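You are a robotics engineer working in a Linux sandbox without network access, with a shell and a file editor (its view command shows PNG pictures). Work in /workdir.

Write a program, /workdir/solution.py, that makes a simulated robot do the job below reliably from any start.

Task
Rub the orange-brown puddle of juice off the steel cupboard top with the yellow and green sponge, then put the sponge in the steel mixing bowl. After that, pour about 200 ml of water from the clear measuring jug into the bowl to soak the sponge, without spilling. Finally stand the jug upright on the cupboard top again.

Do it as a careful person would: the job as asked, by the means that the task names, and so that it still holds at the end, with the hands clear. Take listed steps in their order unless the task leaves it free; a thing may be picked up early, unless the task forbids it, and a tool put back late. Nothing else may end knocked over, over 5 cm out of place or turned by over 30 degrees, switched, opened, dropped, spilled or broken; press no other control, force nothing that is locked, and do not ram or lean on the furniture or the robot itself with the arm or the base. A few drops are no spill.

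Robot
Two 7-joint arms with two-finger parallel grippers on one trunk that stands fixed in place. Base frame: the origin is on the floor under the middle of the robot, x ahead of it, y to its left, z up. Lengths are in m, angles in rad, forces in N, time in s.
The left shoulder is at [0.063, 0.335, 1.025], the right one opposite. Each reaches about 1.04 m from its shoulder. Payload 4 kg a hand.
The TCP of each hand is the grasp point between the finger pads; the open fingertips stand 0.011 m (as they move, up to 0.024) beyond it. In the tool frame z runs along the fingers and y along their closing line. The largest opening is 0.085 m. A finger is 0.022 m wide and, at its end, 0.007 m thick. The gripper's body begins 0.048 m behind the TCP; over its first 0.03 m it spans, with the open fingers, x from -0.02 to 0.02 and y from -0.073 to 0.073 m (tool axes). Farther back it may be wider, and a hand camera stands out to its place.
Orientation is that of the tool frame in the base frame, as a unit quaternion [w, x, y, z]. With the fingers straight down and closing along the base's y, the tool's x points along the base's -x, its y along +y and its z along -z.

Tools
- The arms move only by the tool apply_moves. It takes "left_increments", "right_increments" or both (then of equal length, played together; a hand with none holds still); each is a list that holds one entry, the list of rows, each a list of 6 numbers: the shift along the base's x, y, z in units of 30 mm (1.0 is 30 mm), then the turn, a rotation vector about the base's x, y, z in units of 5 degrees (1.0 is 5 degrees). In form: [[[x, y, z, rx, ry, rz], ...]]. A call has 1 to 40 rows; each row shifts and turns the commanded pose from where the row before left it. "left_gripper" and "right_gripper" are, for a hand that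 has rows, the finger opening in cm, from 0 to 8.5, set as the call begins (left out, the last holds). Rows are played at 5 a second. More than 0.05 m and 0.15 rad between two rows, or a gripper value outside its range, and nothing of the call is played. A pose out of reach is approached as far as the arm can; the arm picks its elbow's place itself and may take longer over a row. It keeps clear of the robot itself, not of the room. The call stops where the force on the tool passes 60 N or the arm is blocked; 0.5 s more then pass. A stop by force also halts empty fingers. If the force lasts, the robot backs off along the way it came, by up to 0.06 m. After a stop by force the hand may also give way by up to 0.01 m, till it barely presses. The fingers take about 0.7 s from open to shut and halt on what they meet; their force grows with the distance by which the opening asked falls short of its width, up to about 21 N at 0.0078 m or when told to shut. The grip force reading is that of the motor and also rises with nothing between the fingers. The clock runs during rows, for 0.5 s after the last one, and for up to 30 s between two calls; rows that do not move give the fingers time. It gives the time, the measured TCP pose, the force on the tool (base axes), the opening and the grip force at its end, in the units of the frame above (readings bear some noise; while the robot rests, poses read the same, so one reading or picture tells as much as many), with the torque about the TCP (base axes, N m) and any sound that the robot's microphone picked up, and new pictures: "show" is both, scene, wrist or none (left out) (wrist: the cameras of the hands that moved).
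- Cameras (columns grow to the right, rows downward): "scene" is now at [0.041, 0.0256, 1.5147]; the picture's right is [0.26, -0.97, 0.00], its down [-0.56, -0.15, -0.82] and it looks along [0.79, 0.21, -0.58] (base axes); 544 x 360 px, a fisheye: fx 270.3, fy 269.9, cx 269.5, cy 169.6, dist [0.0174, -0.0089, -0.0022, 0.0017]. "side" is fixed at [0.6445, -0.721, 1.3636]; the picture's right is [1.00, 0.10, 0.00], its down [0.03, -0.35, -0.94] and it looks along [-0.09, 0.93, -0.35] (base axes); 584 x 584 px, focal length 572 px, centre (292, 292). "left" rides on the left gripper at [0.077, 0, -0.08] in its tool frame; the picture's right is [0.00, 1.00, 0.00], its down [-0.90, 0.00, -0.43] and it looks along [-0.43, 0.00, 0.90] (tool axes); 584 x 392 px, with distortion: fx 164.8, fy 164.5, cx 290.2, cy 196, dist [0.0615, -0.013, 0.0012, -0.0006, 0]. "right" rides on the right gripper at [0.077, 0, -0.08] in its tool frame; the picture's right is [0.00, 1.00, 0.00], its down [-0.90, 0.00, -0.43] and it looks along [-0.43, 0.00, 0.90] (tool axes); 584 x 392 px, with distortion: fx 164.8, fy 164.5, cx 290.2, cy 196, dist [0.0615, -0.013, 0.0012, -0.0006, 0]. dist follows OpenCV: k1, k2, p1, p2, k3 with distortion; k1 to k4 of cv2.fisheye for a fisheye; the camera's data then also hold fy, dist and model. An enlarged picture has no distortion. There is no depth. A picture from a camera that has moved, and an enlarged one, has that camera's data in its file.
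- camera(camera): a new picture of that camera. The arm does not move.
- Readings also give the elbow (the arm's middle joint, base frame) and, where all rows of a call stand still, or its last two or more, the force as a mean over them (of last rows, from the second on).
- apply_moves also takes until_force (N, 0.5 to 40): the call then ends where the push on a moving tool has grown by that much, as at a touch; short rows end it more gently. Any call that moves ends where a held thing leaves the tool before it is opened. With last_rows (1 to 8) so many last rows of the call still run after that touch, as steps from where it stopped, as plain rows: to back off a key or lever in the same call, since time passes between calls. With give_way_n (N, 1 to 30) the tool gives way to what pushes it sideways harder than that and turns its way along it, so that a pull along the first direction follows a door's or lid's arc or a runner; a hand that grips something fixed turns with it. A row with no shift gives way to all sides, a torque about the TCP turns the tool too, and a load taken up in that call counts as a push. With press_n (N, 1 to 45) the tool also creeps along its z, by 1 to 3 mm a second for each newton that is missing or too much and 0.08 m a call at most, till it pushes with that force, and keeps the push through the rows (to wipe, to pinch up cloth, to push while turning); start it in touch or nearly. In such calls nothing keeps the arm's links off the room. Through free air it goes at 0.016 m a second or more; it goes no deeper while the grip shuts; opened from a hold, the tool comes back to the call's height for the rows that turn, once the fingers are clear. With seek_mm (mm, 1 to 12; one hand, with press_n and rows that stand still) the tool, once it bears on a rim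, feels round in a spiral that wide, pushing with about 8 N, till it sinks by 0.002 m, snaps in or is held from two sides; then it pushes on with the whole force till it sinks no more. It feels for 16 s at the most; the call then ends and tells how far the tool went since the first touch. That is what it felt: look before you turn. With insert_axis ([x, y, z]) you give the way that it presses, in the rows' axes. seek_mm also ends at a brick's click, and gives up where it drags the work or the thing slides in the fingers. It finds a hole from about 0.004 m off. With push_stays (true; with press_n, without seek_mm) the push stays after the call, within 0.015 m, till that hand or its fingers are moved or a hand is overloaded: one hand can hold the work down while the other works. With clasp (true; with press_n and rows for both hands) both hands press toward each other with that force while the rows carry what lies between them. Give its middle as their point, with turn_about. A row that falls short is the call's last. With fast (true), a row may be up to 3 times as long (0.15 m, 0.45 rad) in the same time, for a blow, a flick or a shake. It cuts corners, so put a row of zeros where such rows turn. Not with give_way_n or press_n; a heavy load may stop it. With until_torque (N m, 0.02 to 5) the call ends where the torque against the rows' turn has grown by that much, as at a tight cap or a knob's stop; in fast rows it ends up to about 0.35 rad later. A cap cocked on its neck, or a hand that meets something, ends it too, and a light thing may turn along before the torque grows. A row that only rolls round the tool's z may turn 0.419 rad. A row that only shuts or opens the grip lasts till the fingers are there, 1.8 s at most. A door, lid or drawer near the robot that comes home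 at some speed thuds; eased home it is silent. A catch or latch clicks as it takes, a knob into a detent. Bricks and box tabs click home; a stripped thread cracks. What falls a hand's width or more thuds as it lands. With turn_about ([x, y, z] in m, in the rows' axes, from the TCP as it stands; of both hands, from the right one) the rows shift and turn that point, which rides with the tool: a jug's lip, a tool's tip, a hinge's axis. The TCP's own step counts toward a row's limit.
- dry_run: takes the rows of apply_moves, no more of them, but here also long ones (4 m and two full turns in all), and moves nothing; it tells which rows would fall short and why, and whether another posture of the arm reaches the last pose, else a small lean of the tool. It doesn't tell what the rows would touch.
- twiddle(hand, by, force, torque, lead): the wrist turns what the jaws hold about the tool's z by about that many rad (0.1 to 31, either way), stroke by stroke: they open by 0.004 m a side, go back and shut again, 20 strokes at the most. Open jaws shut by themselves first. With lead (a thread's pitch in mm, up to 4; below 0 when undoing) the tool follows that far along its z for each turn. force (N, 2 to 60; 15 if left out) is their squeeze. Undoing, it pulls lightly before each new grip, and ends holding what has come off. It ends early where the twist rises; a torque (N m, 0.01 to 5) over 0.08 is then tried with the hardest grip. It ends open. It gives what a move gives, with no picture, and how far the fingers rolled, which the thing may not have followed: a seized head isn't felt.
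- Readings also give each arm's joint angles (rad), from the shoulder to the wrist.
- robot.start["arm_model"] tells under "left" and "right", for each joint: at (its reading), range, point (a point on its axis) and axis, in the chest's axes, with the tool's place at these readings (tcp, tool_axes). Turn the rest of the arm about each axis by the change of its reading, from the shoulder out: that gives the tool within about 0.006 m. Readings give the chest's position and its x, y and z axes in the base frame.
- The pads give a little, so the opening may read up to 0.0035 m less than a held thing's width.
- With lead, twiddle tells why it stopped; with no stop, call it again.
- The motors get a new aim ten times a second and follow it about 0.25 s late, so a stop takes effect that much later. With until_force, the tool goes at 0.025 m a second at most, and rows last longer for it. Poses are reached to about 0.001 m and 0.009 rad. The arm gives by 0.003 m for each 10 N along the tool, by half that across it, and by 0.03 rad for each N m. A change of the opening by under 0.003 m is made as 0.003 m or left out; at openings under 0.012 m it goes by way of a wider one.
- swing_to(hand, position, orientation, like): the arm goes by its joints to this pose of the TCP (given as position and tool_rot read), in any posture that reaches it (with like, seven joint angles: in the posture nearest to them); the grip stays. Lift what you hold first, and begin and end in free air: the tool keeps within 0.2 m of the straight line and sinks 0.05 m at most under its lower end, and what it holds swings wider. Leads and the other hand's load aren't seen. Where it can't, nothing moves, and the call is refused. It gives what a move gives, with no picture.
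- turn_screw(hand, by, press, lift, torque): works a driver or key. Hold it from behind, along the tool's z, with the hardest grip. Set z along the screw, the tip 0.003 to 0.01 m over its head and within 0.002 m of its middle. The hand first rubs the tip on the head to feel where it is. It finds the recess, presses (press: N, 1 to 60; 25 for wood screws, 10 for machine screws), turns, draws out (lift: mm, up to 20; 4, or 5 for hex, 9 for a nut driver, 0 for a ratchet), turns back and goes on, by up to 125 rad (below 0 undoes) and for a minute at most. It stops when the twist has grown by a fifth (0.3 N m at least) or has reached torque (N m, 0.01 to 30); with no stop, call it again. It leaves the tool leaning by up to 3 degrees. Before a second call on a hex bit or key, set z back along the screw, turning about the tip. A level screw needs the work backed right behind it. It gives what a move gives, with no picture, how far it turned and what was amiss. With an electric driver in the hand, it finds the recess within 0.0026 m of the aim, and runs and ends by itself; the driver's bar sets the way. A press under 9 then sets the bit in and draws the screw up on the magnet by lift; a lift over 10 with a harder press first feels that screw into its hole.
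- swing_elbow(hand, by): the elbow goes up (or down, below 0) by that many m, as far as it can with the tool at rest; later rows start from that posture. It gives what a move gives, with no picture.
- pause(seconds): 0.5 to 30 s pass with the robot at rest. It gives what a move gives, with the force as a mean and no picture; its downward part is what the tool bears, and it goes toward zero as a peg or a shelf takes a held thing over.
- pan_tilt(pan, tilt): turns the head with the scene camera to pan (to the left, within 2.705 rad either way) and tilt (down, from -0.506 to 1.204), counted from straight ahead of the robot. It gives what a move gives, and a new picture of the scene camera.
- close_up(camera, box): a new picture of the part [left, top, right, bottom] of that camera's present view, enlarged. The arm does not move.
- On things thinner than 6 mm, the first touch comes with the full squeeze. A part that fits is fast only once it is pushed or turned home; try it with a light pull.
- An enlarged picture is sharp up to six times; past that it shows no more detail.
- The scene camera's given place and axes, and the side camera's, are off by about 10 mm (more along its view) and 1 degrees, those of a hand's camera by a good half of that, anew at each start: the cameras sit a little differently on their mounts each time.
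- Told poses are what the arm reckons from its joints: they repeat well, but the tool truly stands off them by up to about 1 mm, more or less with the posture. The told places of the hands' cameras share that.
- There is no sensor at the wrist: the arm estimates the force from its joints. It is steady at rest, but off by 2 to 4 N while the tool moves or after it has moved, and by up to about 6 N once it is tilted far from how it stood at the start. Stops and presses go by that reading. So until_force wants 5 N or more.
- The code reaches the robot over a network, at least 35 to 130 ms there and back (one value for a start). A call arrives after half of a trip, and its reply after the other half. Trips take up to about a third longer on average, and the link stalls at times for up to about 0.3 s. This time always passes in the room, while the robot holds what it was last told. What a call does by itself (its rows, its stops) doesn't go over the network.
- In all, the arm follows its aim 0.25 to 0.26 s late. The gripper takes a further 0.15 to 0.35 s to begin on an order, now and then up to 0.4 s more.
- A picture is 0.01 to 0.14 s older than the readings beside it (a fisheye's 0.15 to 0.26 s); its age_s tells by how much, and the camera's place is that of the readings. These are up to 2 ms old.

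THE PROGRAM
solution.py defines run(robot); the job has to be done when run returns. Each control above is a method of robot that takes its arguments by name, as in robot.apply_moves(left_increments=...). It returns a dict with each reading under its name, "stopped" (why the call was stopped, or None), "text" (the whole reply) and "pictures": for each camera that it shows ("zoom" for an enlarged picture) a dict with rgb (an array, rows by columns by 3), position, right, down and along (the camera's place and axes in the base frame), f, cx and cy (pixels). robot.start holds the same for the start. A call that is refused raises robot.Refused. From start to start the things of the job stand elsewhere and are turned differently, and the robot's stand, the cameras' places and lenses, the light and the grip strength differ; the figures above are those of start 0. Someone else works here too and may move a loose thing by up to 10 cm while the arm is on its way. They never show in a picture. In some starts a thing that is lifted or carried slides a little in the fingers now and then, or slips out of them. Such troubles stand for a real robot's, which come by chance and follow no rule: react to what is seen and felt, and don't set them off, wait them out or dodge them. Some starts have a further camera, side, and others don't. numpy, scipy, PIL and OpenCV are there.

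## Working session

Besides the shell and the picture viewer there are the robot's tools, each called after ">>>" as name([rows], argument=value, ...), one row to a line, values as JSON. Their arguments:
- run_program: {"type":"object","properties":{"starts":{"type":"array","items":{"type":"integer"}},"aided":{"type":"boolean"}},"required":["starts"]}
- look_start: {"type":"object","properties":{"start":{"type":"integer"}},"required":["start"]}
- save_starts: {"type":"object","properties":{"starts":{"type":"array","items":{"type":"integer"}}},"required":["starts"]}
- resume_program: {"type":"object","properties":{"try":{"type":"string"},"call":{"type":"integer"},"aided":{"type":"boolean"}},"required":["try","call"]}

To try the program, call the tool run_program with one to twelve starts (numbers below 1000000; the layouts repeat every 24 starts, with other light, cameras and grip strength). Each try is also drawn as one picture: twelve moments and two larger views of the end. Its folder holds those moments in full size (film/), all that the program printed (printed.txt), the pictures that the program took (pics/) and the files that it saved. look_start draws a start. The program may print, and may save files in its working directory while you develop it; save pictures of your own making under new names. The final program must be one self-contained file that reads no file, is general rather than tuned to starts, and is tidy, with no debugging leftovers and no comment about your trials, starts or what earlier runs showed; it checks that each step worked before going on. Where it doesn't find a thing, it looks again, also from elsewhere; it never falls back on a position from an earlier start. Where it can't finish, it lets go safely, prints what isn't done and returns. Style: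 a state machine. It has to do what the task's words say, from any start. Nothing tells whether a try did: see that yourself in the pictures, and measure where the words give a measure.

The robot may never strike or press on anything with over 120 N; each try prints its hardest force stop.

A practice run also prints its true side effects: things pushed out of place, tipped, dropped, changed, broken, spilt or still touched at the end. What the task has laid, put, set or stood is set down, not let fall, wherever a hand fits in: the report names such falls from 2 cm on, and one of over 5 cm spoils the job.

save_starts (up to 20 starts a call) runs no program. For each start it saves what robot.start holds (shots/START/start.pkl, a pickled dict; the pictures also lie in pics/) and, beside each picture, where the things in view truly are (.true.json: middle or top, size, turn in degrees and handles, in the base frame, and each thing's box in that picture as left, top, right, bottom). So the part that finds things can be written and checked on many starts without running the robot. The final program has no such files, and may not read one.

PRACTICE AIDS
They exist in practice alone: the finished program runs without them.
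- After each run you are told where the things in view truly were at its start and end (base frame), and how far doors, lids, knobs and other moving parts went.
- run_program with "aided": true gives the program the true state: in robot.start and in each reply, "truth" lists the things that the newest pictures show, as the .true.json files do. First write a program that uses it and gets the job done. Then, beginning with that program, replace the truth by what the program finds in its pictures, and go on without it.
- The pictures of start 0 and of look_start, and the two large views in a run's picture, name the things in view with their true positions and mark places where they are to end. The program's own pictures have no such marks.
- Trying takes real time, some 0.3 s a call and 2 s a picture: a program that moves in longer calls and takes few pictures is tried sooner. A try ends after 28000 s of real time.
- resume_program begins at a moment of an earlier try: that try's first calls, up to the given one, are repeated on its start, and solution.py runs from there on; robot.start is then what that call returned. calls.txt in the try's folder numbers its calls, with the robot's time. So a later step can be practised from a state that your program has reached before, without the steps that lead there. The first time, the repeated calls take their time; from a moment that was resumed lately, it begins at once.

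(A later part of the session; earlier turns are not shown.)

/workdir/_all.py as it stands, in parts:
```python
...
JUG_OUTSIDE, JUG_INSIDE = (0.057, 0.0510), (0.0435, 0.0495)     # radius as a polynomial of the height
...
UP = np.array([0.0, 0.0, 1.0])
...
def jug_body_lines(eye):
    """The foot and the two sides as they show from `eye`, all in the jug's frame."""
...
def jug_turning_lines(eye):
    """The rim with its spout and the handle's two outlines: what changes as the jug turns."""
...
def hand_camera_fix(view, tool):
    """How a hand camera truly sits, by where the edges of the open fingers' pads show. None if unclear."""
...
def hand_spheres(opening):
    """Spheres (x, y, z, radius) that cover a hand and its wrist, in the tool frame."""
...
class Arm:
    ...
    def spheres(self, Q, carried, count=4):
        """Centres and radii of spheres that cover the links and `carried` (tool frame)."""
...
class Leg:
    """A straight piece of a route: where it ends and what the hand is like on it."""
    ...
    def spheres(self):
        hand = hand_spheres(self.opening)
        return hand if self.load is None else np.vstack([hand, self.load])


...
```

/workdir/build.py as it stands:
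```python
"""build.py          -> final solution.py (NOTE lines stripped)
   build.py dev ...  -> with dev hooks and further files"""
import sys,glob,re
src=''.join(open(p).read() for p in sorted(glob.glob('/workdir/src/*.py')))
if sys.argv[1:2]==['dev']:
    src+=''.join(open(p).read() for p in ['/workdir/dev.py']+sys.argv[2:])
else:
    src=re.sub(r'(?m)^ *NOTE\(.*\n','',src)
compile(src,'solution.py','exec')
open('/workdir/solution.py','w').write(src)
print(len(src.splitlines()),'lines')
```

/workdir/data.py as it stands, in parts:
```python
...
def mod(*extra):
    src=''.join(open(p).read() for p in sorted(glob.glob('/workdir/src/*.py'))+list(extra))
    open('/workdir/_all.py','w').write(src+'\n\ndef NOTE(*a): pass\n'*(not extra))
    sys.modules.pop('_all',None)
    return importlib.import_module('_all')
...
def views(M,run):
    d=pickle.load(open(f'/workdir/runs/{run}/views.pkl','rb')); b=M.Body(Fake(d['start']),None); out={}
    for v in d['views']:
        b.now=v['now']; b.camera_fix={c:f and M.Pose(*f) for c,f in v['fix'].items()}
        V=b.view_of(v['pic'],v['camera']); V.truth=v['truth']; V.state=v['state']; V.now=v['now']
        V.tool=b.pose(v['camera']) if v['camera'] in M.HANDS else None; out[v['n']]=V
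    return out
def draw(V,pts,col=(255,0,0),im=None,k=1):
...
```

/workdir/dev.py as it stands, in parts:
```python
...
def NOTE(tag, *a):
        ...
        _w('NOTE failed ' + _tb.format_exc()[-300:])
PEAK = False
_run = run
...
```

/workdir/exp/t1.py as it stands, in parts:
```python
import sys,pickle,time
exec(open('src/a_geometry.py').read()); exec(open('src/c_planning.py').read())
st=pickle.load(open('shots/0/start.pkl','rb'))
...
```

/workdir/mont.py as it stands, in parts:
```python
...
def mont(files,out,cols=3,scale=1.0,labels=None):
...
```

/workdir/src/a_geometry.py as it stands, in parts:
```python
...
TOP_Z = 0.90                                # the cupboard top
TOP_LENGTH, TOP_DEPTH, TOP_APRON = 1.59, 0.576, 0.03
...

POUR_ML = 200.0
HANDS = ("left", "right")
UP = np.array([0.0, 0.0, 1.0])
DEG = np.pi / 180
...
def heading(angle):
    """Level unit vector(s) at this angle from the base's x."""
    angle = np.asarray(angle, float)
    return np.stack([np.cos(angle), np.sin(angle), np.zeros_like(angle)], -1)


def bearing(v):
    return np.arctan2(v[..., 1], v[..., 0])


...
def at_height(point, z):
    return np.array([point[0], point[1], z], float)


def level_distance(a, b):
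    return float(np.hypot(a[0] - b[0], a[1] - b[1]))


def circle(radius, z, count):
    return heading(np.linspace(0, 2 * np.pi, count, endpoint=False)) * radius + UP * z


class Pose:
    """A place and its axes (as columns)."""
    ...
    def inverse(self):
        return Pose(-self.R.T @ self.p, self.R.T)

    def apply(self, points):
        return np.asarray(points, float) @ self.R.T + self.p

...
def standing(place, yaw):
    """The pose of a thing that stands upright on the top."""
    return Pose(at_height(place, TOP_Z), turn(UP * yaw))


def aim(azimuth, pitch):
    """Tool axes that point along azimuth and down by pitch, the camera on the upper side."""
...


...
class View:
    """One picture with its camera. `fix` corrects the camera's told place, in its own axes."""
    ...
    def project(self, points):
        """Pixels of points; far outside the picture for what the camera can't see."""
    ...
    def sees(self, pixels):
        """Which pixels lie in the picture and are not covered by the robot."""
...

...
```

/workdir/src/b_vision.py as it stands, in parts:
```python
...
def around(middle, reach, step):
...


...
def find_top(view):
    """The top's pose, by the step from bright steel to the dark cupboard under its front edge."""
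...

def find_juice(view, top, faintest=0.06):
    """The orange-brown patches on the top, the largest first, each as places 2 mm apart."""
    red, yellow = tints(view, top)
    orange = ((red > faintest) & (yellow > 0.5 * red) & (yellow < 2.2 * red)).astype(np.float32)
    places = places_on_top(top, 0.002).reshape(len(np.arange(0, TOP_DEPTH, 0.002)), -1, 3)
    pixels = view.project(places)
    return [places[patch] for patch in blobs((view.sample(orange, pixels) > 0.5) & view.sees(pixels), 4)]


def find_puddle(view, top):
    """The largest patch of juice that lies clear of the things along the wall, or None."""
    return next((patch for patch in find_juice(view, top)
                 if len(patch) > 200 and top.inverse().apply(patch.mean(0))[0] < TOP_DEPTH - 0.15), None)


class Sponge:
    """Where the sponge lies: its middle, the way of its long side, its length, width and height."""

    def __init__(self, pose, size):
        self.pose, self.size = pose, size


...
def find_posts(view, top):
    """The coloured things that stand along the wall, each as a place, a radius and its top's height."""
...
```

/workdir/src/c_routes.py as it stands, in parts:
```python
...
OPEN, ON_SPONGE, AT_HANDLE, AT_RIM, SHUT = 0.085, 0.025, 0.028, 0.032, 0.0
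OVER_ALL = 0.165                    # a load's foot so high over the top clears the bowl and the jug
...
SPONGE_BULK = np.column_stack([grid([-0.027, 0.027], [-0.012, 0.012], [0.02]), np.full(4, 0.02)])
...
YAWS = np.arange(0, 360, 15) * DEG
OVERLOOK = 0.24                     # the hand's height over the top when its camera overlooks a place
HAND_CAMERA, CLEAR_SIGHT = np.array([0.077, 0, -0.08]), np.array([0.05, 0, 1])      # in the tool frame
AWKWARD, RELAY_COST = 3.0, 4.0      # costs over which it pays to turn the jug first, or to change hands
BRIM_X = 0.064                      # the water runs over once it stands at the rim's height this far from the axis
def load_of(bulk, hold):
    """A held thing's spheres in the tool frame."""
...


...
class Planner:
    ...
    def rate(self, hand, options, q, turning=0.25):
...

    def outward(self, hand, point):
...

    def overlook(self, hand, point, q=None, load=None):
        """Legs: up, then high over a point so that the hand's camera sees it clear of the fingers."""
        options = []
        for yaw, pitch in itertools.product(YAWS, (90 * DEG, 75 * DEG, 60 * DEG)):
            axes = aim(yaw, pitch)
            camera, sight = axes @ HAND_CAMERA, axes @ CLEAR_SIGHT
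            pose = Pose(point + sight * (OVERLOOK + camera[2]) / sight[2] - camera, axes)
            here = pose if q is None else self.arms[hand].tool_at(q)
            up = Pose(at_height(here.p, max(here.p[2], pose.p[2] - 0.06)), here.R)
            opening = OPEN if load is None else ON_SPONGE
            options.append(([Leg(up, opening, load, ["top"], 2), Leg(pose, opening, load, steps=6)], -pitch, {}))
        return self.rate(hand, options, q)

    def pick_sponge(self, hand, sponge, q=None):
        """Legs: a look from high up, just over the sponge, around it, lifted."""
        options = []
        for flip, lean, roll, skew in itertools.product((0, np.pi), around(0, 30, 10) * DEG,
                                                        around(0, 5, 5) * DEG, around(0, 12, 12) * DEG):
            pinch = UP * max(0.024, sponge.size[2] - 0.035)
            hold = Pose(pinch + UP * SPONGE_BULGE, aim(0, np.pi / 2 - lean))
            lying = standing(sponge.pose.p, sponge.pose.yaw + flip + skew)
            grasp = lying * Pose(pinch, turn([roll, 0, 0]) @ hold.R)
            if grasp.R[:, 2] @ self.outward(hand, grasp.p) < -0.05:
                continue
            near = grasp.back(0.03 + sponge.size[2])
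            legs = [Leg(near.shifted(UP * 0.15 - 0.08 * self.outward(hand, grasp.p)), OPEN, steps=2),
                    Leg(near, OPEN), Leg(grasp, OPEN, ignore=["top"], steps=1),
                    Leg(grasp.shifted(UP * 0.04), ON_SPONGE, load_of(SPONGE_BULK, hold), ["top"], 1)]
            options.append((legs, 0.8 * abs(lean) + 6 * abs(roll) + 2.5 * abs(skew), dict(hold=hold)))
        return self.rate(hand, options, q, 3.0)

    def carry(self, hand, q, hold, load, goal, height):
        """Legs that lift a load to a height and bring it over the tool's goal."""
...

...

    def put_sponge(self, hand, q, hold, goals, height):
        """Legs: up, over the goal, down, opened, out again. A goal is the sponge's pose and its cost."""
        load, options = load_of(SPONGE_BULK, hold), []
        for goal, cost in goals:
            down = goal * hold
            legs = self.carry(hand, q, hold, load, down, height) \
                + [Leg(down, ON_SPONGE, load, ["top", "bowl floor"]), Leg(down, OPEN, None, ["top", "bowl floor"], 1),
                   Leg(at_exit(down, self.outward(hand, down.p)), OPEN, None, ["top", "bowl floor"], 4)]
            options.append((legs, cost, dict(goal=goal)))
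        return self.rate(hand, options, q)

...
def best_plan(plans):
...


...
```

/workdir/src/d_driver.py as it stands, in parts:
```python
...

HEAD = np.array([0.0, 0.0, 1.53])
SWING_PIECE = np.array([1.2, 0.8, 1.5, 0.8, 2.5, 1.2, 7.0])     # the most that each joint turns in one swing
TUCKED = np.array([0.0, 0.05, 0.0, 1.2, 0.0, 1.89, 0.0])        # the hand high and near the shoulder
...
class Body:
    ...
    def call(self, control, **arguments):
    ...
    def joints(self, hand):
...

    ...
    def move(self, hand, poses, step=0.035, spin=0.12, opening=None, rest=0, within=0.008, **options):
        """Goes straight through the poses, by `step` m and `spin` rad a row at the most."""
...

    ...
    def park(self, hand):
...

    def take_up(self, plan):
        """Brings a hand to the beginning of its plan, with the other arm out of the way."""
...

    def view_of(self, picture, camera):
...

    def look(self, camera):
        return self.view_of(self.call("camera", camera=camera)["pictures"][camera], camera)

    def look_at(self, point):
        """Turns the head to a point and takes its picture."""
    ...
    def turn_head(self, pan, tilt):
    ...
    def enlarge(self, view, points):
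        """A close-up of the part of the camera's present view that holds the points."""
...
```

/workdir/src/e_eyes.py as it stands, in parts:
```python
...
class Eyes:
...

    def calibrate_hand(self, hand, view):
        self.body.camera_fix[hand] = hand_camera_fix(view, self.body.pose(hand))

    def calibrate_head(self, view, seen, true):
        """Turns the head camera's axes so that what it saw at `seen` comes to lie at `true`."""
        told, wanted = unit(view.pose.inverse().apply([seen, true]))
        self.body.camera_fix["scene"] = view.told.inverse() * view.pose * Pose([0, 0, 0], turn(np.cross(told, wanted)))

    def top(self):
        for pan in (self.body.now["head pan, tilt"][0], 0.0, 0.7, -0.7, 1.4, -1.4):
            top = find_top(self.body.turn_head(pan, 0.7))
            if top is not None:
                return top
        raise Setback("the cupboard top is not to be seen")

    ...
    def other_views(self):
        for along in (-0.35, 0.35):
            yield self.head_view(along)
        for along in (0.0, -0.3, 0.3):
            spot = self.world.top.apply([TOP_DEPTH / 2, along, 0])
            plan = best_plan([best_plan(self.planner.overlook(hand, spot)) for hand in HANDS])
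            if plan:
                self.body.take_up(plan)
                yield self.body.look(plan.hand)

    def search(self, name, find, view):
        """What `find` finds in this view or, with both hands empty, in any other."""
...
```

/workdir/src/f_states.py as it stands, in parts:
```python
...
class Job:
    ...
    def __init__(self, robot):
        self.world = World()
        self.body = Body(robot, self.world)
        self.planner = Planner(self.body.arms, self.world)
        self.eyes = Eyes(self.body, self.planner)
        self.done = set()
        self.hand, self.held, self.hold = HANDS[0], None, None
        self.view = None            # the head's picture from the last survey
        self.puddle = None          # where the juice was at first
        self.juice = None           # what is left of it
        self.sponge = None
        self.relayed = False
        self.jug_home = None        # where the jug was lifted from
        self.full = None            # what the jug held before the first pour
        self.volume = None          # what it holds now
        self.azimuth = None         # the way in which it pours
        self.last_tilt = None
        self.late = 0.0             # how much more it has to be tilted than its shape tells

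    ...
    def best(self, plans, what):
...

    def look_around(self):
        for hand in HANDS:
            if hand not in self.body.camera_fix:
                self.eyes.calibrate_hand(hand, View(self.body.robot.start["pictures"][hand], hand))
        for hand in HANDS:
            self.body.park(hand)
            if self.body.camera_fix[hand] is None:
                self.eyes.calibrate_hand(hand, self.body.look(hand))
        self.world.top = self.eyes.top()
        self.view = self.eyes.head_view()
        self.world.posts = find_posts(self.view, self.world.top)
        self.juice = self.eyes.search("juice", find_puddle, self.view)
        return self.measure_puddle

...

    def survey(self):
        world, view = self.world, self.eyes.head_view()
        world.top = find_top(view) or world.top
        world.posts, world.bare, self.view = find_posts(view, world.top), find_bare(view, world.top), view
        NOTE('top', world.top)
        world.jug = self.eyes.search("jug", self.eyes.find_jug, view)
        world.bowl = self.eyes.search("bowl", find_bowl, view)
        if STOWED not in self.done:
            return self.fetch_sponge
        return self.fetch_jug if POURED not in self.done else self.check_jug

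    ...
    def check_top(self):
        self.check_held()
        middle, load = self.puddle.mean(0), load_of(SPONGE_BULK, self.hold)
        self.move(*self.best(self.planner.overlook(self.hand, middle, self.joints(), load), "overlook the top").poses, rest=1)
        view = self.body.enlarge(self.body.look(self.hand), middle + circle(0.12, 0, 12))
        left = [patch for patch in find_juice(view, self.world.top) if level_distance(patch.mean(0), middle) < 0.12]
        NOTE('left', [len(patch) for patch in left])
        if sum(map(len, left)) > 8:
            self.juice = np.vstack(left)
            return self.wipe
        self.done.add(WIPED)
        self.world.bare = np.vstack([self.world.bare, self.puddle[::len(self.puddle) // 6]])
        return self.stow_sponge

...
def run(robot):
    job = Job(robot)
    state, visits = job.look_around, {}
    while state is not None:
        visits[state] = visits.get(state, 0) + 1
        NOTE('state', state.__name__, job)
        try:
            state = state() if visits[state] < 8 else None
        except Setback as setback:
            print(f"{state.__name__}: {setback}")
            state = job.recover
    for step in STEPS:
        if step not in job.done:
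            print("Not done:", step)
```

View /workdir/v/a.png

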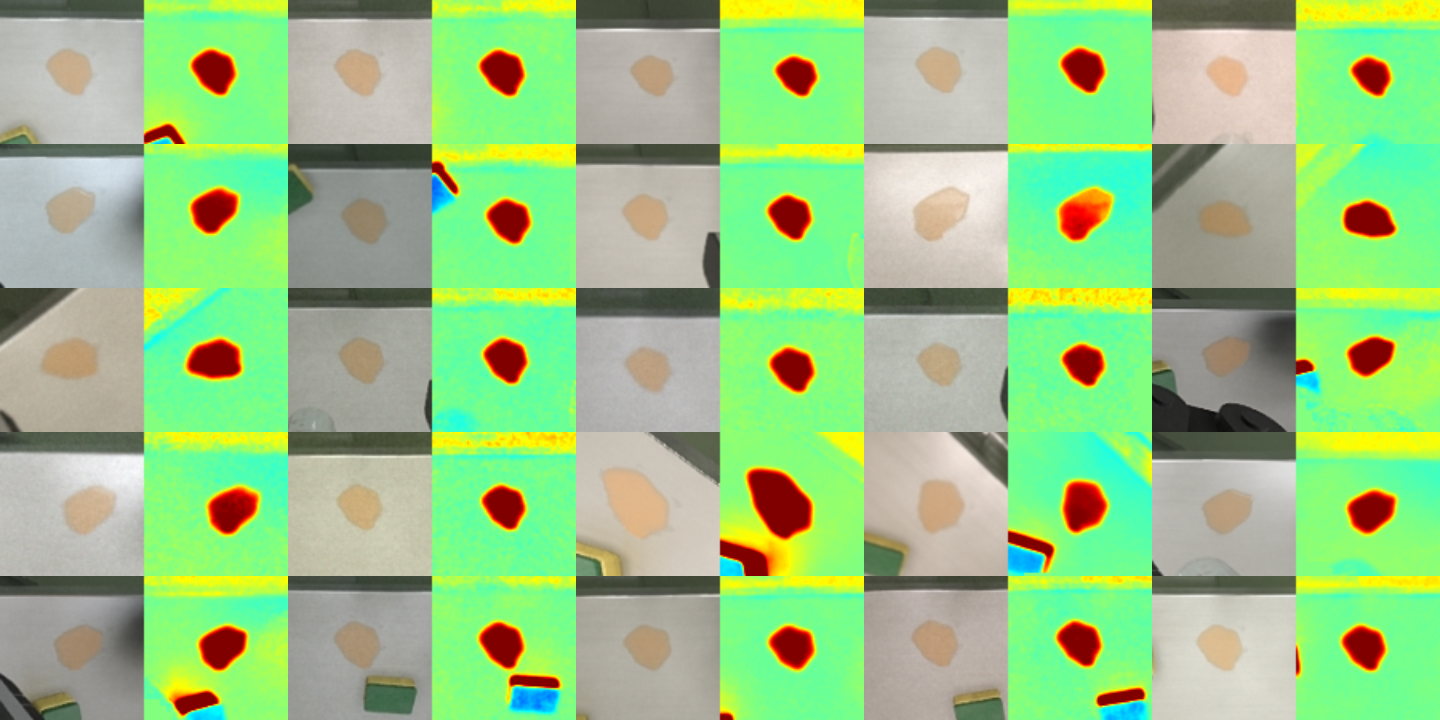

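```bash
cd /workdir && python - <<'EOF'
p='src/b_vision.py'; s=open(p).read()
s=s.replace("def find_juice(view, top, faintest=0.06):","def find_juice(view, top, faintest=0.11):")
s=s.replace("orange = ((red > faintest) & (yellow > 0.5 * red) & (yellow < 2.2 * red)).astype(np.float32)",
            "orange = ((red + yellow > faintest) & (yellow > 0.5 * red) & (yellow < 2.3 * red)).astype(np.float32)")
old=s[s.index('def find_puddle('):s.index('class Sponge:')]
new='''def find_puddle(view, top):
    """The largest patch of juice that is wholly in view and clear of the things along the wall, or None."""
    for patch in find_juice(view, top):
        middle = patch.mean(0)
        if len(patch) > 300 and top.inverse().apply(middle)[0] < TOP_DEPTH - 0.15 \\
                and view.sees(view.project(middle + 1.25 * (patch - middle))).all():
            return patch
    return None


'''
s=s.replace(old,new); open(p,'w').write(s)

p='src/c_routes.py'; s=open(p).read()
old=s[s.index('    def overlook(self'):s.index('    def pick_sponge(')]
new='''    def overlook(self, point):
        """The best plan of either hand to hold its camera high over a point, or None."""
        plans = []
        for hand in HANDS:
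            options = []
            for swerve, pitch, short in itertools.product(around(0, 60, 30) * DEG, (75 * DEG, 60 * DEG), (0.06, 0.14)):
                azimuth = bearing(self.outward(hand, point)) + swerve
                pose = Pose(at_height(point - short * heading(azimuth), TOP_Z + 0.26), aim(azimuth, pitch))
                options.append(([Leg(pose, OPEN, steps=1)], 2 * short - pitch + 0.2 * abs(swerve), {}))
            plans += self.rate(hand, options, None)
        return best_plan(plans)

'''
s=s.replace(old,new)
s=s.replace('''    def put_sponge(self''','''    def uncover(self, hand, q, hold, point):
        """Legs: up, then aside so that the arm doesn't hide that point from the head."""
        load, options = load_of(SPONGE_BULK, hold), []
        for inward, along, yaw in itertools.product((0.0, 0.1), (-0.3, -0.2, 0.2, 0.3), YAWS):
            goal = standing(point + self.world.top.R @ [inward, along, 0], yaw) * hold
            options.append((self.carry(hand, q, hold, load, goal, OVER_ALL), abs(along), {}))
        plans = self.rate(hand, options, q)
        sight = np.linspace(HEAD, point, 40)
        for plan in plans:
            centres, radii = self.arms[hand].spheres(plan.end[None], np.vstack([hand_spheres(ON_SPONGE), load]), 8)
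            gaps = np.linalg.norm(centres[0][:, None] - sight, axis=-1) - radii[:, None] - np.linspace(0.03, 0.12, 40)
            plan.cost += 100 * max(-gaps.min(), 0)
        return plans

    def put_sponge(self''')
s=s.replace('''OVERLOOK = 0.24                     # the hand's height over the top when its camera overlooks a place
HAND_CAMERA, CLEAR_SIGHT = np.array([0.077, 0, -0.08]), np.array([0.05, 0, 1])      # in the tool frame
''','')
open(p,'w').write(s)

p='src/d_driver.py'; s=open(p).read()
s=s.replace("HEAD = np.array([0.0, 0.0, 1.53])\n",""); open(p,'w').write(s)
p='src/a_geometry.py'; s=open(p).read()
s=s.replace('POUR_ML = 200.0\n','POUR_ML = 200.0\nHEAD = np.array([0.0, 0.0, 1.53])           # the point that the head turns about\n'); open(p,'w').write(s)

p='src/e_eyes.py'; s=open(p).read()
s=s.replace('''            spot = self.world.top.apply([TOP_DEPTH / 2, along, 0])
            plan = best_plan([best_plan(self.planner.overlook(hand, spot)) for hand in HANDS])
''','''            plan = self.planner.overlook(self.world.top.apply([TOP_DEPTH / 2, along, 0]))
''')
old=s[s.index('    def calibrate_hand('):s.index('    def calibrate_head(')]
new='''    def calibrate_hand(self, hand, picture):
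        """Sets a hand's camera right by a picture of its open fingers; returns that view."""
        self.body.camera_fix[hand] = hand_camera_fix(View(picture, hand), self.body.pose(hand))
        return self.body.view_of(picture, hand)

'''
s=s.replace(old,new); open(p,'w').write(s)

p='src/f_states.py'; s=open(p).read()
old=s[s.index('    def look_around(self'):s.index('    def survey(self')]
new='''    def begin(self):
        self.first_views = [self.eyes.calibrate_hand(hand, self.body.now["pictures"][hand]) for hand in HANDS]
        return self.look_around

    def look_around(self):
        for hand in HANDS:
            self.body.park(hand)
            if self.body.camera_fix[hand] is None:
                self.eyes.calibrate_hand(hand, self.body.picture(hand))
        self.view, self.world.top = self.eyes.top()
        self.world.posts = find_posts(self.view, self.world.top)
        self.puddle = self.eyes.search("juice", find_puddle, self.view)
        return self.measure_puddle

    def measure_puddle(self):
        """A hand's camera places the puddle exactly; the head's camera is set right by it."""
        top = self.world.top
        seen = [find_puddle(view, top) for view in self.first_views]
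        seen = [patch for patch in seen if patch is not None and level_distance(patch.mean(0), self.puddle.mean(0)) < 0.1]
        if not seen:
            plan = self.best([self.planner.overlook(self.puddle.mean(0))], "overlook the juice")
            self.body.take_up(plan)
            seen = [self.eyes.search("juice", find_puddle, self.body.look(plan.hand))]
        self.puddle = self.juice = max(seen, key=len)
        by_head = find_puddle(self.view, top)
        NOTE('puddle', [(p.mean(0), len(p)) for p in seen], by_head.mean(0), len(by_head))
        if by_head is not None:
            self.eyes.calibrate_head(self.view, by_head.mean(0), self.puddle.mean(0))
        return self.survey

'''
s=s.replace(old,new)
s=s.replace("        self.view = None            # the head's picture from the last survey\n","        self.first_views = []       # what the hands' cameras saw at the start\n        self.view = None            # the head's picture from the last survey\n")
s=s.replace("state, visits = job.look_around, {}","state, visits = job.begin, {}")
old=s[s.index('        middle, load = self.puddle.mean(0)'):s.index('        left = [patch for patch')]
new='''        middle = self.puddle.mean(0)
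        self.move(*self.best(self.planner.uncover(self.hand, self.joints(), self.hold, middle), "uncover the top").poses)
        view = self.body.enlarge(self.body.look_at(middle), middle + circle(0.12, 0, 12))
'''
s=s.replace(old,new); open(p,'w').write(s)

p='src/e_eyes.py'; s=open(p).read()
s=s.replace('''            top = find_top(self.body.turn_head(pan, 0.7))
            if top is not None:
                return top
''','''            view = self.body.turn_head(pan, 0.7)
            top = find_top(view)
            if top is not None:
                return view, top
''').replace('''    def top(self):
''','''    def top(self):
        """A view of the head that shows the top, and the top's pose."""
''')
open(p,'w').write(s)
p='src/d_driver.py'; s=open(p).read()
s=s.replace('''    def look(self, camera):
        return self.view_of(self.call("camera", camera=camera)["pictures"][camera], camera)
''','''    def picture(self, camera):
        return self.call("camera", camera=camera)["pictures"][camera]

    def look(self, camera):
        return self.view_of(self.picture(camera), camera)
''')
open(p,'w').write(s)
EOF
sed -i 's/^PEAK = False/PEAK = True/' dev.py; python build.py dev
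```

```text
1701 lines
```

>>> run_program(starts=[10], aided=true)

```text
start 10: the program ran to its end; ended at 242 s after 92 calls; force stops 0; side effects: none; picture: runs/017_start10/film.png
truly, at the start (base frame, m): sponge middle [0.547, -0.25, 0.916]; measuring jug middle [0.719, -0.135, 0.972], turned -62.0 degrees; steel mixing bowl middle [0.619, 0.409, 0.962], turned 98.0 degrees; steel cupboard top top [0.742, 0.0, 0.9], turned -90.0 degrees
truly, at the end (base frame, m): sponge middle [0.633, 0.409, 0.924]; bowl top [0.619, 0.409, 0.904], turned 98.0 degrees; measuring jug middle [0.727, -0.134, 0.972], turned -31.0 degrees; steel mixing bowl middle [0.619, 0.409, 0.962], turned 98.0 degrees; steel cupboard top top [0.742, 0.0, 0.9], turned -90.0 degrees
truly, parts that move: right steel cupboard sliding door slides from 0 (shut) to 640 (open) mm: 0 at the start, 0 to 0 on the way, 0 at the end; left steel cupboard sliding door slides from 0 (shut) to 640 (open) mm: 0 at the start, 0 to 0 on the way, 0 at the end; spray bottle trigger turns from 0 (shut) to 20 (open) degrees: -0 at the start, -0 to -0 on the way, -0 at the end
```

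```bash
cd /workdir; grep -v '^   #' runs/017_start10/log.txt | cut -c1-250; tail -5 runs/017_start10/log.txt | cut -c1-250
```

```text
== begin  t=0 call=0
== look_around  t=0 call=0
== measure_puddle  t=23 call=8
puddle [(array([ 0.554, -0.018,  0.9  ]), 1486)] [ 0.537 -0.024  0.9  ] 1491
== survey  t=23 call=8
top [0.452 0.026 0.9  ] 0.1 err [-1.7 26.8]
jug scene [ 0.71  -0.122  0.908] yaw 118.3 tilt 0.6 fit 0.66 level 0.0721 (553 ml) wfit 0.80 | err handle [-1.9  0.6  8.4] centre [-2.7  0.1  8.3] yaw 0.3 truetilt 0
bowl scene [0.627 0.422 0.9  ] fit 0.69 seen 1.00 err [ 8.2 13.4]
== fetch_sponge  t=25 call=10
sponge scene fit 0.92 at [ 0.55  -0.253  0.9  ] yaw -162 size [0.09  0.06  0.032] err [ 3.2 -3.4]
sponge left fit 0.92 at [ 0.546 -0.25   0.9  ] yaw -165 size [0.09  0.06  0.032] err [-1.4 -0.4]
sponge left fit 0.95 at [ 0.545 -0.251  0.9  ] yaw -162 size [0.09  0.06  0.032] err [-1.6 -0.8]
== wipe  t=61 call=21
== check_top  t=90 call=28
left []
== stow_sponge  t=94 call=31
bowl left [0.619 0.407 0.9  ] fit 0.78 seen 0.61 err [ 0.3 -1.9]
inbowl left 1.187
== survey  t=108 call=39
top [0.452 0.031 0.9  ] 0.2 err [-1.6 32.1]
jug scene [ 0.709 -0.122  0.909] yaw 117.5 tilt 0.7 fit 0.66 level 0.0719 (551 ml) wfit 0.81 | err handle [-3.8 -0.3  8.7] centre [-3.6 -0.3  8.5] yaw -0.5 truetilt 0
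bowl scene [0.629 0.424 0.9  ] fit 0.67 seen 1.00 err [ 9.7 14.9]
== fetch_jug  t=120 call=44
jug right [ 0.714 -0.123  0.899] yaw 117.3 tilt 0.2 fit 0.60 level 0.0719 (550 ml) wfit 0.74 | moved [ 4.1 -0.7 -1. ] [ 0.1  0.1 -0.2] | err handle [ 1.  -0.6 -0.8] centre [ 1.3 -0.5 -0.9] yaw -0.7 truetilt 0
jug right [ 0.714 -0.122  0.899] yaw 119.2 tilt 0.1 fit 0.56 level 0.0720 (551 ml) wfit 0.75 | moved [ 0.5  1.2 -1.1] [0.1 0.  2. ] | err handle [ 4.3  2.  -1.1] centre [ 2.2  0.8 -1.1] yaw 1.2 truetilt 0
jug right [ 0.713 -0.12   0.919] yaw 121.9 tilt 0.3 fit 0.46 level 0.0709 (542 ml) wfit 0.50 | moved [-1.6  1.7 -5.4] [0.1 0.2 2.7] | err handle [ 4.2  7.1 -5.4] centre [ 4.   6.  -5.7] yaw -0.1 truetilt 1
gauge 542 ml wfit 0.50 hold [-98.4  11.6 113. ]
== carry_jug  t=158 call=61
== measure_water  t=169 call=63
jug right [0.681 0.343 1.048] yaw 123.2 tilt 2.5 fit 0.49 level 0.0706 (539 ml) wfit 0.48 | moved [ 3.8  5.9 -5. ] [-2.6  1.   3. ] | err handle [ 7.4 14.5 -8.5] centre [ 4.9 12.5 -9.8] yaw 3.2 truetilt 2
gauge 539 ml wfit 0.48 hold [-102.7   18.   117. ]
bowl right [0.628 0.728 0.9  ] fit 0.36 seen 0.64 err [  9.3 318.8]
bowl scene [0.625 0.417 0.9  ] fit 0.54 seen 1.00 err [5.8 8.1]
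== pour  t=172 call=66
pour 539.474 539.474 0.0 56.016
jug right [0.718 0.258 1.094] yaw 113.6 tilt 54.1 fit 0.38 level 0.1058 (854 ml) wfit 0.19 | moved [-1.8  4.7  0.4] [-0.3 -1.7 -3.9] | err handle [  8.5   2.3 -11.4] centre [  9.    2.9 -10.7] yaw -0.4 truetilt 55
jug right [0.728 0.27  1.096] yaw 106.2 tilt 53.0 fit 0.34 level 0.1007 (807 ml) wfit 0.21 | moved [ 7.3 17.4  1.7] [-8.1 -4.  -9.2] | err handle [  3.7   0.7 -12.3] centre [ 9.6  6.9 -8.7] yaw -7.8 truetilt 55
NOTE failed  a[0]; job.eyes.jug_in_hand(job.body.look(job.hand), job.hold)
                ~~~~~~~~~~~~~~~~~~~~^^^^^^^^^^^^^^^^^^^^^^^^^^^^^^^^^^^
  File "solution.py", line 1294, in jug_in_hand
    raise Setback("the jug is not to be seen in the hand")
<run_path>.Setback: the jug is not to be seen in the hand

== measure_water  t=192 call=72
jug right [0.679 0.322 1.056] yaw 117.3 tilt 2.2 fit 0.42 level 0.0553 (408 ml) wfit 0.57 | moved [ 3.6 -5.   4.1] [ 1.8  0.  -2.4] | err handle [ 4.9  5.4 -3.7] centre [ 2.9  4.3 -4.7] yaw 1.3 truetilt 3
gauge 408 ml wfit 0.57 hold [-97.3  18.  112.4]
bowl right [0.625 0.41  0.9  ] fit 0.45 seen 0.53 err [6.  0.8]
== pour  t=192 call=74
pour 539.474 408.404 0.831 59.103
jug right [0.719 0.244 1.094] yaw 121.3 tilt 57.8 fit 0.41 level 0.1039 (837 ml) wfit 0.17 | moved [-1.1  1.1 -3. ] [ 2.1 -1.6  0.5] | err handle [ 7.2  1.5 -4.3] centre [ 7.1  1.  -4.2] yaw 1.3 truetilt 58
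== measure_water  t=212 call=79
jug right [0.67  0.321 1.052] yaw 120.7 tilt 3.6 fit 0.41 level 0.0474 (342 ml) wfit 0.50 | moved [-5.9 -0.7 -0.5] [ 3.4 -0.8  0.9] | err handle [ 2.5  5.7 -3.7] centre [ 2.1  4.3 -4.2] yaw 0.7 truetilt 4
gauge 342 ml wfit 0.50 hold [-97.8  20.7 113.4]
bowl right [0.622 0.407 0.9  ] fit 0.52 seen 0.54 err [ 3.1 -1.9]
== stand_jug  t=212 call=81
== survey  t=230 call=87
top [0.451 0.025 0.9  ] 0.0 err [-2.8 25.1]
jug scene [ 0.713 -0.127  0.907] yaw 149.3 tilt 0.6 fit 0.65 level 0.0481 (348 ml) wfit 0.81 | err handle [-2.9  0.3  8. ] centre [-2.6 -0.8  7.5] yaw 0.3 truetilt 0
bowl scene [0.627 0.421 0.9  ] fit 0.68 seen 1.00 err [ 7.6 11.8]
== check_jug  t=241 call=92
top [0.451 0.025 0.9  ] 0.0 err [-2.8 25.1]
   #92 picture close_up scene
jug scene [ 0.713 -0.127  0.907] yaw 149.3 tilt 0.6 fit 0.65 level 0.0481 (348 ml) wfit 0.81 | err handle [-2.9  0.3  8. ] centre [-2.6 -0.8  7.5] yaw 0.3 truetilt 0
bowl scene [0.627 0.421 0.9  ] fit 0.68 seen 1.00 err [ 7.6 11.8]
== check_jug  t=241 call=92
```

```bash
cd /workdir && cat > exp/ov2.py <<'EOF'
import sys; sys.path.insert(0,'/workdir')
import data,cv2,numpy as np,mont
M=data.mod(); from _all import *
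def overlay(v,j,im=None):
    eye=j.pose.inverse().apply(v.pose.p)
    pts=np.vstack(jug_body_lines(eye)+jug_turning_lines(eye))
    im=data.draw(v,j.pose.apply(pts),im=im); im=data.draw(v,j.pose.apply(UP*j.level)+circle(np.polyval(JUG_INSIDE,j.level),0,72),(0,0,255),im)
    return im
if __name__=='__main__':
    V=data.views(M,sys.argv[1]); ims=[]
    for n in map(int,sys.argv[2:]):
        v=V[n]; im=data.draw(v,np.zeros((0,3))); ims.append(im[...,::-1])
    mont.mont(ims,'/workdir/v/a.png',3,labels=sys.argv[2:])
EOF
grep -n 'picture' runs/017_start10/log.txt | awk '{print $2,$4,$5}' | tr '\n' ';'; python exp/ov2.py 017_start10 31 55 61 64 65 74
```

```text
#8 pan_tilt ;#9 pan_tilt ;#10 close_up scene;#15 camera left;#17 camera left;#30 pan_tilt ;#31 close_up scene;#33 camera left;#39 camera left;#43 pan_tilt ;#44 close_up scene;#51 camera right;#52 close_up right;#54 camera right;#55 close_up right;#60 camera right;#61 close_up right;#64 camera right;#65 close_up right;#66 pan_tilt ;#69 camera right;#70 close_up right;#71 close_up right;#73 camera right;#74 close_up right;#77 camera right;#78 close_up right;#80 camera right;#81 close_up right;#91 pan_tilt ;#92 close_up scene;
```

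View /workdir/runs/017_start10/film.png

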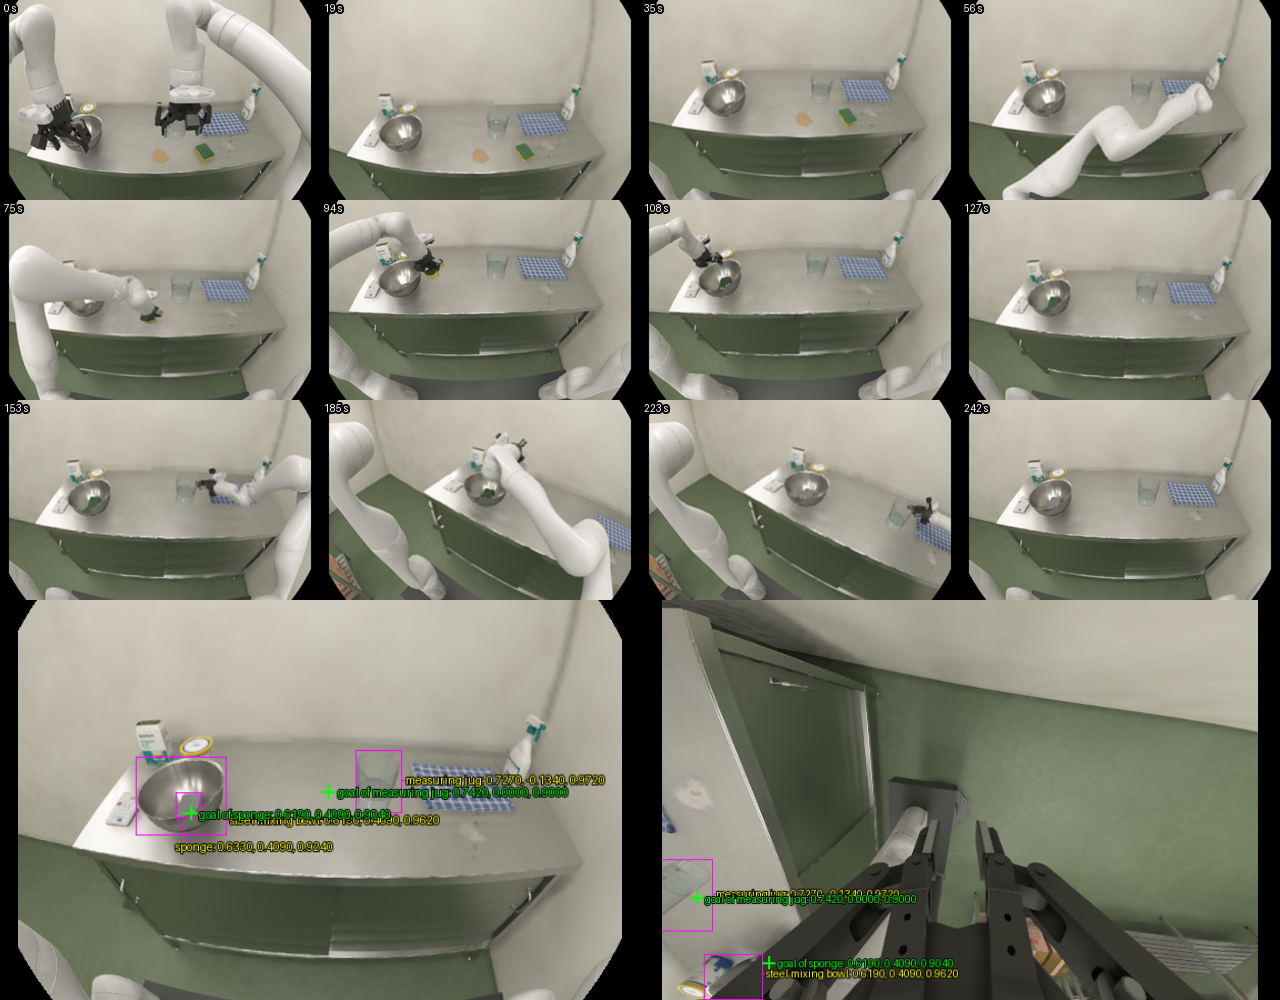

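View /workdir/v/a.png

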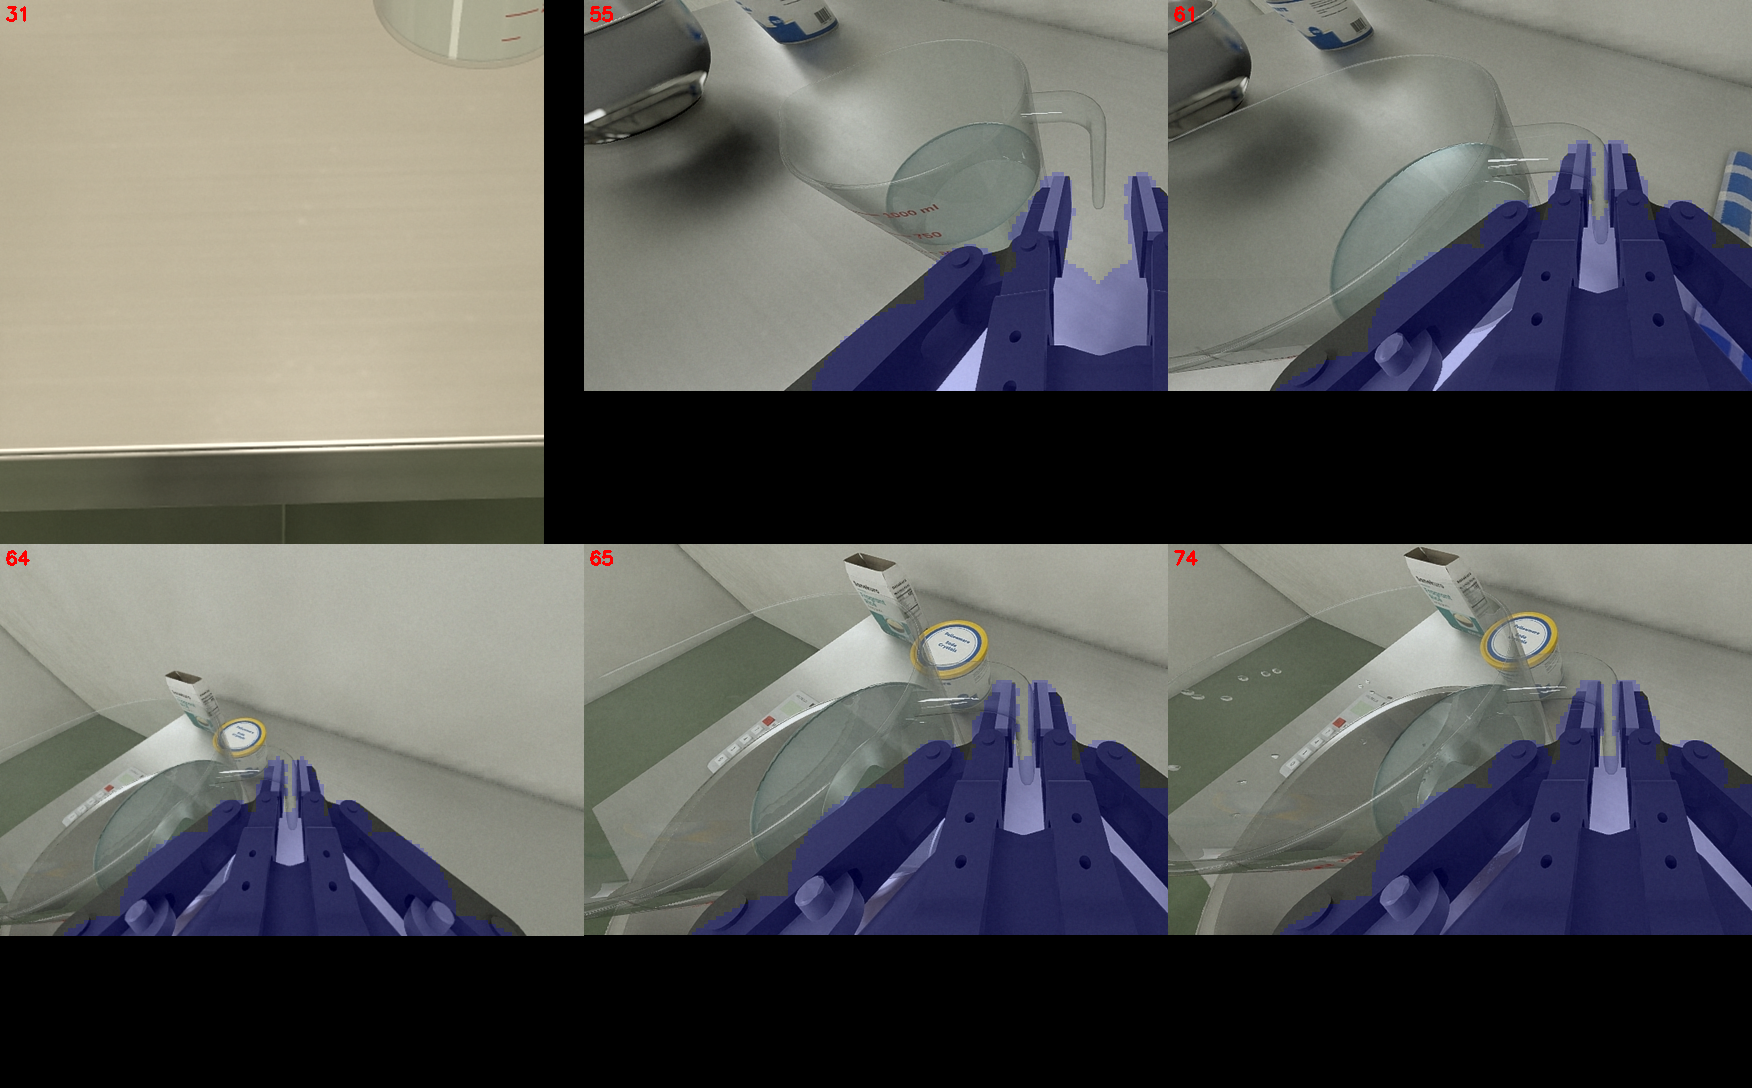

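```bash
cd /workdir && grep -E '^   #|^==' runs/017_start10/log.txt | grep -v -E 'swing|picture' | cut -c4-170
```

```text
begin  t=0 call=0
look_around  t=0 call=0
measure_puddle  t=23 call=8
survey  t=23 call=8
fetch_sponge  t=25 call=10
#16 50.1 apply l n=6  p=[ 0.515 -0.252  0.978] w=0.0851 F=[-2. -1. -1.] q=[ 1.11  0.98  0.04  0.65  0.46  1.32 -1.22] 
#18 52.3 apply l n=2  p=[ 0.515 -0.254  0.978] w=0.0851 F=[-1.  1. -0.] q=[ 1.11  1.02  0.05  0.55  0.45  1.39 -1.24] 
#19 55.5 apply l n=13 {'until_force': 12} p=[ 0.545 -0.25   0.923] w=0.0851 F=[-3. -1.  1.] q=[ 1.08  1.07  0.06  0.61  0.46  1.27 -1.26] 
#20 59.7 apply l n=7 {'left_gripper': 0.0} p=[ 0.545 -0.251  0.928] w=0.0223 F=[-2. -1.  4.] q=[ 1.08  1.07  0.06  0.6   0.45  1.28 -1.25] 
#21 60.9 apply l n=3  p=[ 0.545 -0.25   0.958] w=0.0221 F=[-1.  1. -1.] q=[ 1.08  1.07  0.06  0.51  0.44  1.37 -1.22] 
wipe  t=61 call=21
#22 63.1 apply l n=6  p=[ 0.507 -0.085  0.973] w=0.0221 F=[-2. -1.  0.] q=[ 0.85  0.51 -0.07  1.57  0.54  0.7  -0.99] 
#23 64.2 apply l n=2  p=[ 0.507 -0.085  0.935] w=0.0221 F=[-2. -0. -1.] q=[ 0.88  0.55 -0.03  1.63  0.58  0.61 -1.06] 
#24 66.0 apply l n=6 {'press_n': 8.0} p=[ 0.508 -0.086  0.928] w=0.0223 F=[-1. -2.  5.] q=[ 0.88  0.56 -0.02  1.64  0.59  0.58 -1.08] 
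#25 74.6 apply l n=40 {'press_n': 8.0} p=[0.563 0.043 0.927] w=0.0223 F=[-3.  3. 10.] q=[ 0.57  0.48 -0.06  1.8   0.53  0.42 -0.79] 
#26 83.2 apply l n=40 {'press_n': 8.0} p=[ 0.567 -0.092  0.927] w=0.0223 F=[-4. -5.  6.] q=[ 0.8   0.65 -0.02  1.48  0.48  0.61 -0.89] 
#27 88.4 apply l n=23 {'press_n': 8.0} p=[ 0.567 -0.098  0.927] w=0.0223 F=[-1.  3. 10.] q=[ 0.83  0.66  0.01  1.45  0.47  0.63 -0.89] 
#28 89.7 apply l n=3  p=[ 0.562 -0.103  0.964] w=0.0221 F=[-1. -2. -1.] q=[ 0.83  0.62 -0.02  1.38  0.43  0.74 -0.84] 
check_top  t=90 call=28
#29 93.0 apply l n=13  p=[0.554 0.182 1.097] w=0.0221 F=[-2. -2.  0.] q=[ 0.23  0.14 -0.07  1.68  0.03  0.81 -0.04] 
stow_sponge  t=94 call=31
#32 97.2 apply l n=10  p=[0.639 0.424 1.097] w=0.0221 F=[-1.  0. -1.] q=[-0.16  0.3   0.08  1.47 -0.18  0.86  0.31] 
#34 98.7 apply l n=1  p=[0.631 0.409 1.097] w=0.0221 F=[-2. -0. -2.] q=[-0.13  0.28  0.08  1.5  -0.17  0.85  0.28] 
#35 100.7 apply l n=7  p=[0.631 0.407 0.957] w=0.0221 F=[-1.  1. -0.] q=[-0.18  0.42  0.02  1.78 -0.24  0.45  0.39] 
#36 103.1 apply l n=9 {'until_force': 6} p=[0.631 0.408 0.935] w=0.0221 F=[-2.  0.  2.] q=[-0.21  0.45 -0.02  1.82 -0.26  0.37  0.42] 
#37 105.9 apply l n=7 {'left_gripper': 8.5} p=[0.631 0.409 0.934] w=0.0851 F=[-2. -1. -0.] q=[-0.18  0.45  0.    1.82 -0.25  0.36  0.4 ] 
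#38 108.1 apply l n=8  p=[0.602 0.405 1.101] w=0.0851 F=[ 0.  1. -1.] q=[-0.14  0.21  0.07  1.58 -0.17  0.85  0.29] 
survey  t=108 call=39
fetch_jug  t=120 call=44
#50 145.5 apply r n=7 {'right_gripper': 2.8} p=[ 0.649 -0.263  1.138] w=0.0281 F=[-1.  1. -1.] q=[-0.25  0.21 -0.06  1.98  1.39 -0.64 -1.08] 
#53 147.9 apply r n=5  p=[ 0.694 -0.242  1.034] w=0.0281 F=[-3. -1.  3.] q=[-0.12  0.48  0.    2.01  0.98 -0.71 -0.62] 
#56 149.7 apply r n=2  p=[ 0.698 -0.241  1.035] w=0.0281 F=[-2. -2.  1.] q=[-0.15  0.49 -0.01  1.98  1.05 -0.73 -0.66] 
#57 153.3 apply r n=15 {'until_force': 12} p=[ 0.754 -0.209  1.008] w=0.0276 F=[-0. -2.  3.] q=[-0.07  0.63 -0.02  1.82  0.96 -0.67 -0.63] 
#58 155.7 apply r n=7 {'right_gripper': 0.0} p=[ 0.754 -0.209  1.007] w=0.0099 F=[-2. -0.  1.] q=[-0.06  0.63 -0.02  1.83  0.94 -0.66 -0.61] 
#59 157.9 apply r n=8  p=[ 0.754 -0.209  1.033] w=0.0103 F=[ 0. -1. -7.] q=[-0.06  0.58 -0.01  1.81  1.02 -0.63 -0.71] 
carry_jug  t=158 call=61
#62 168.1 apply r n=40  p=[0.718 0.246 1.165] w=0.0103 F=[ 1. -2. -5.] q=[ 0.66  0.78 -0.38  0.96  1.28  0.52 -1.19] 
#63 169.3 apply r n=3  p=[0.717 0.246 1.166] w=0.0103 F=[ 1. -1. -5.] q=[ 0.66  0.78 -0.38  0.96  1.28  0.52 -1.19] 
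measure_water  t=169 call=63
pour  t=172 call=66
#67 176.6 apply r n=18  p=[0.695 0.26  1.245] w=0.0099 F=[-0. -1. -4.] q=[ 0.94  0.9  -0.25  0.59  1.4   0.97 -0.52] 
#68 184.9 apply r n=35  p=[0.685 0.278 1.245] w=0.0099 F=[ 1. -1. -5.] q=[ 1.01  0.95 -0.19  0.54  1.46  1.01 -0.42] 
#72 192.5 apply r n=28  p=[0.711 0.231 1.17 ] w=0.0099 F=[ 0. -1. -5.] q=[ 0.68  0.76 -0.38  0.95  1.22  0.62 -1.15] 
measure_water  t=192 call=72
pour  t=192 call=74
#75 198.2 apply r n=20  p=[0.689 0.263 1.239] w=0.0099 F=[ 0. -2. -5.] q=[ 0.94  0.86 -0.24  0.7   1.47  0.93 -0.52] 
#76 204.4 apply r n=28  p=[0.682 0.276 1.238] w=0.0099 F=[ 1.  0. -3.] q=[ 0.99  0.9  -0.2   0.66  1.51  0.96 -0.43] 
#79 211.5 apply r n=29  p=[0.709 0.228 1.165] w=0.0099 F=[-1. -0. -3.] q=[ 0.65  0.74 -0.35  1.05  1.29  0.51 -1.26] 
measure_water  t=212 call=79
stand_jug  t=212 call=81
#82 218.3 apply r n=25  p=[ 0.788 -0.189  1.179] w=0.0099 F=[-1. -0. -3.] q=[-0.63  1.28 -1.87  1.08  0.84  0.86  0.53] 
#83 220.5 apply r n=8  p=[ 0.788 -0.19   1.033] w=0.0099 F=[-2.  0. -3.] q=[-0.69  1.48 -1.75  1.29  0.95  0.65  0.56] 
#84 222.9 apply r n=9 {'until_force': 6} p=[ 0.787 -0.19   1.01 ] w=0.0099 F=[2. 0. 1.] q=[-0.7   1.52 -1.74  1.31  0.96  0.63  0.6 ] 
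#85 226.4 apply r n=7 {'right_gripper': 2.8} p=[ 0.788 -0.189  1.01 ] w=0.0276 F=[-1.  1.  2.] q=[-0.7   1.52 -1.74  1.31  0.95  0.63  0.6 ] 
#86 228.3 apply r n=6  p=[ 0.75  -0.244  1.035] w=0.0276 F=[-1. -1.  0.] q=[-0.84  1.49 -1.78  1.4   0.9   0.69  0.61] 
#87 229.7 apply r n=4  p=[ 0.724 -0.284  1.139] w=0.0276 F=[-2.  0.  1.] q=[-0.9   1.36 -1.91  1.32  0.8   0.87  0.58] 
survey  t=230 call=87
check_jug  t=241 call=92
```

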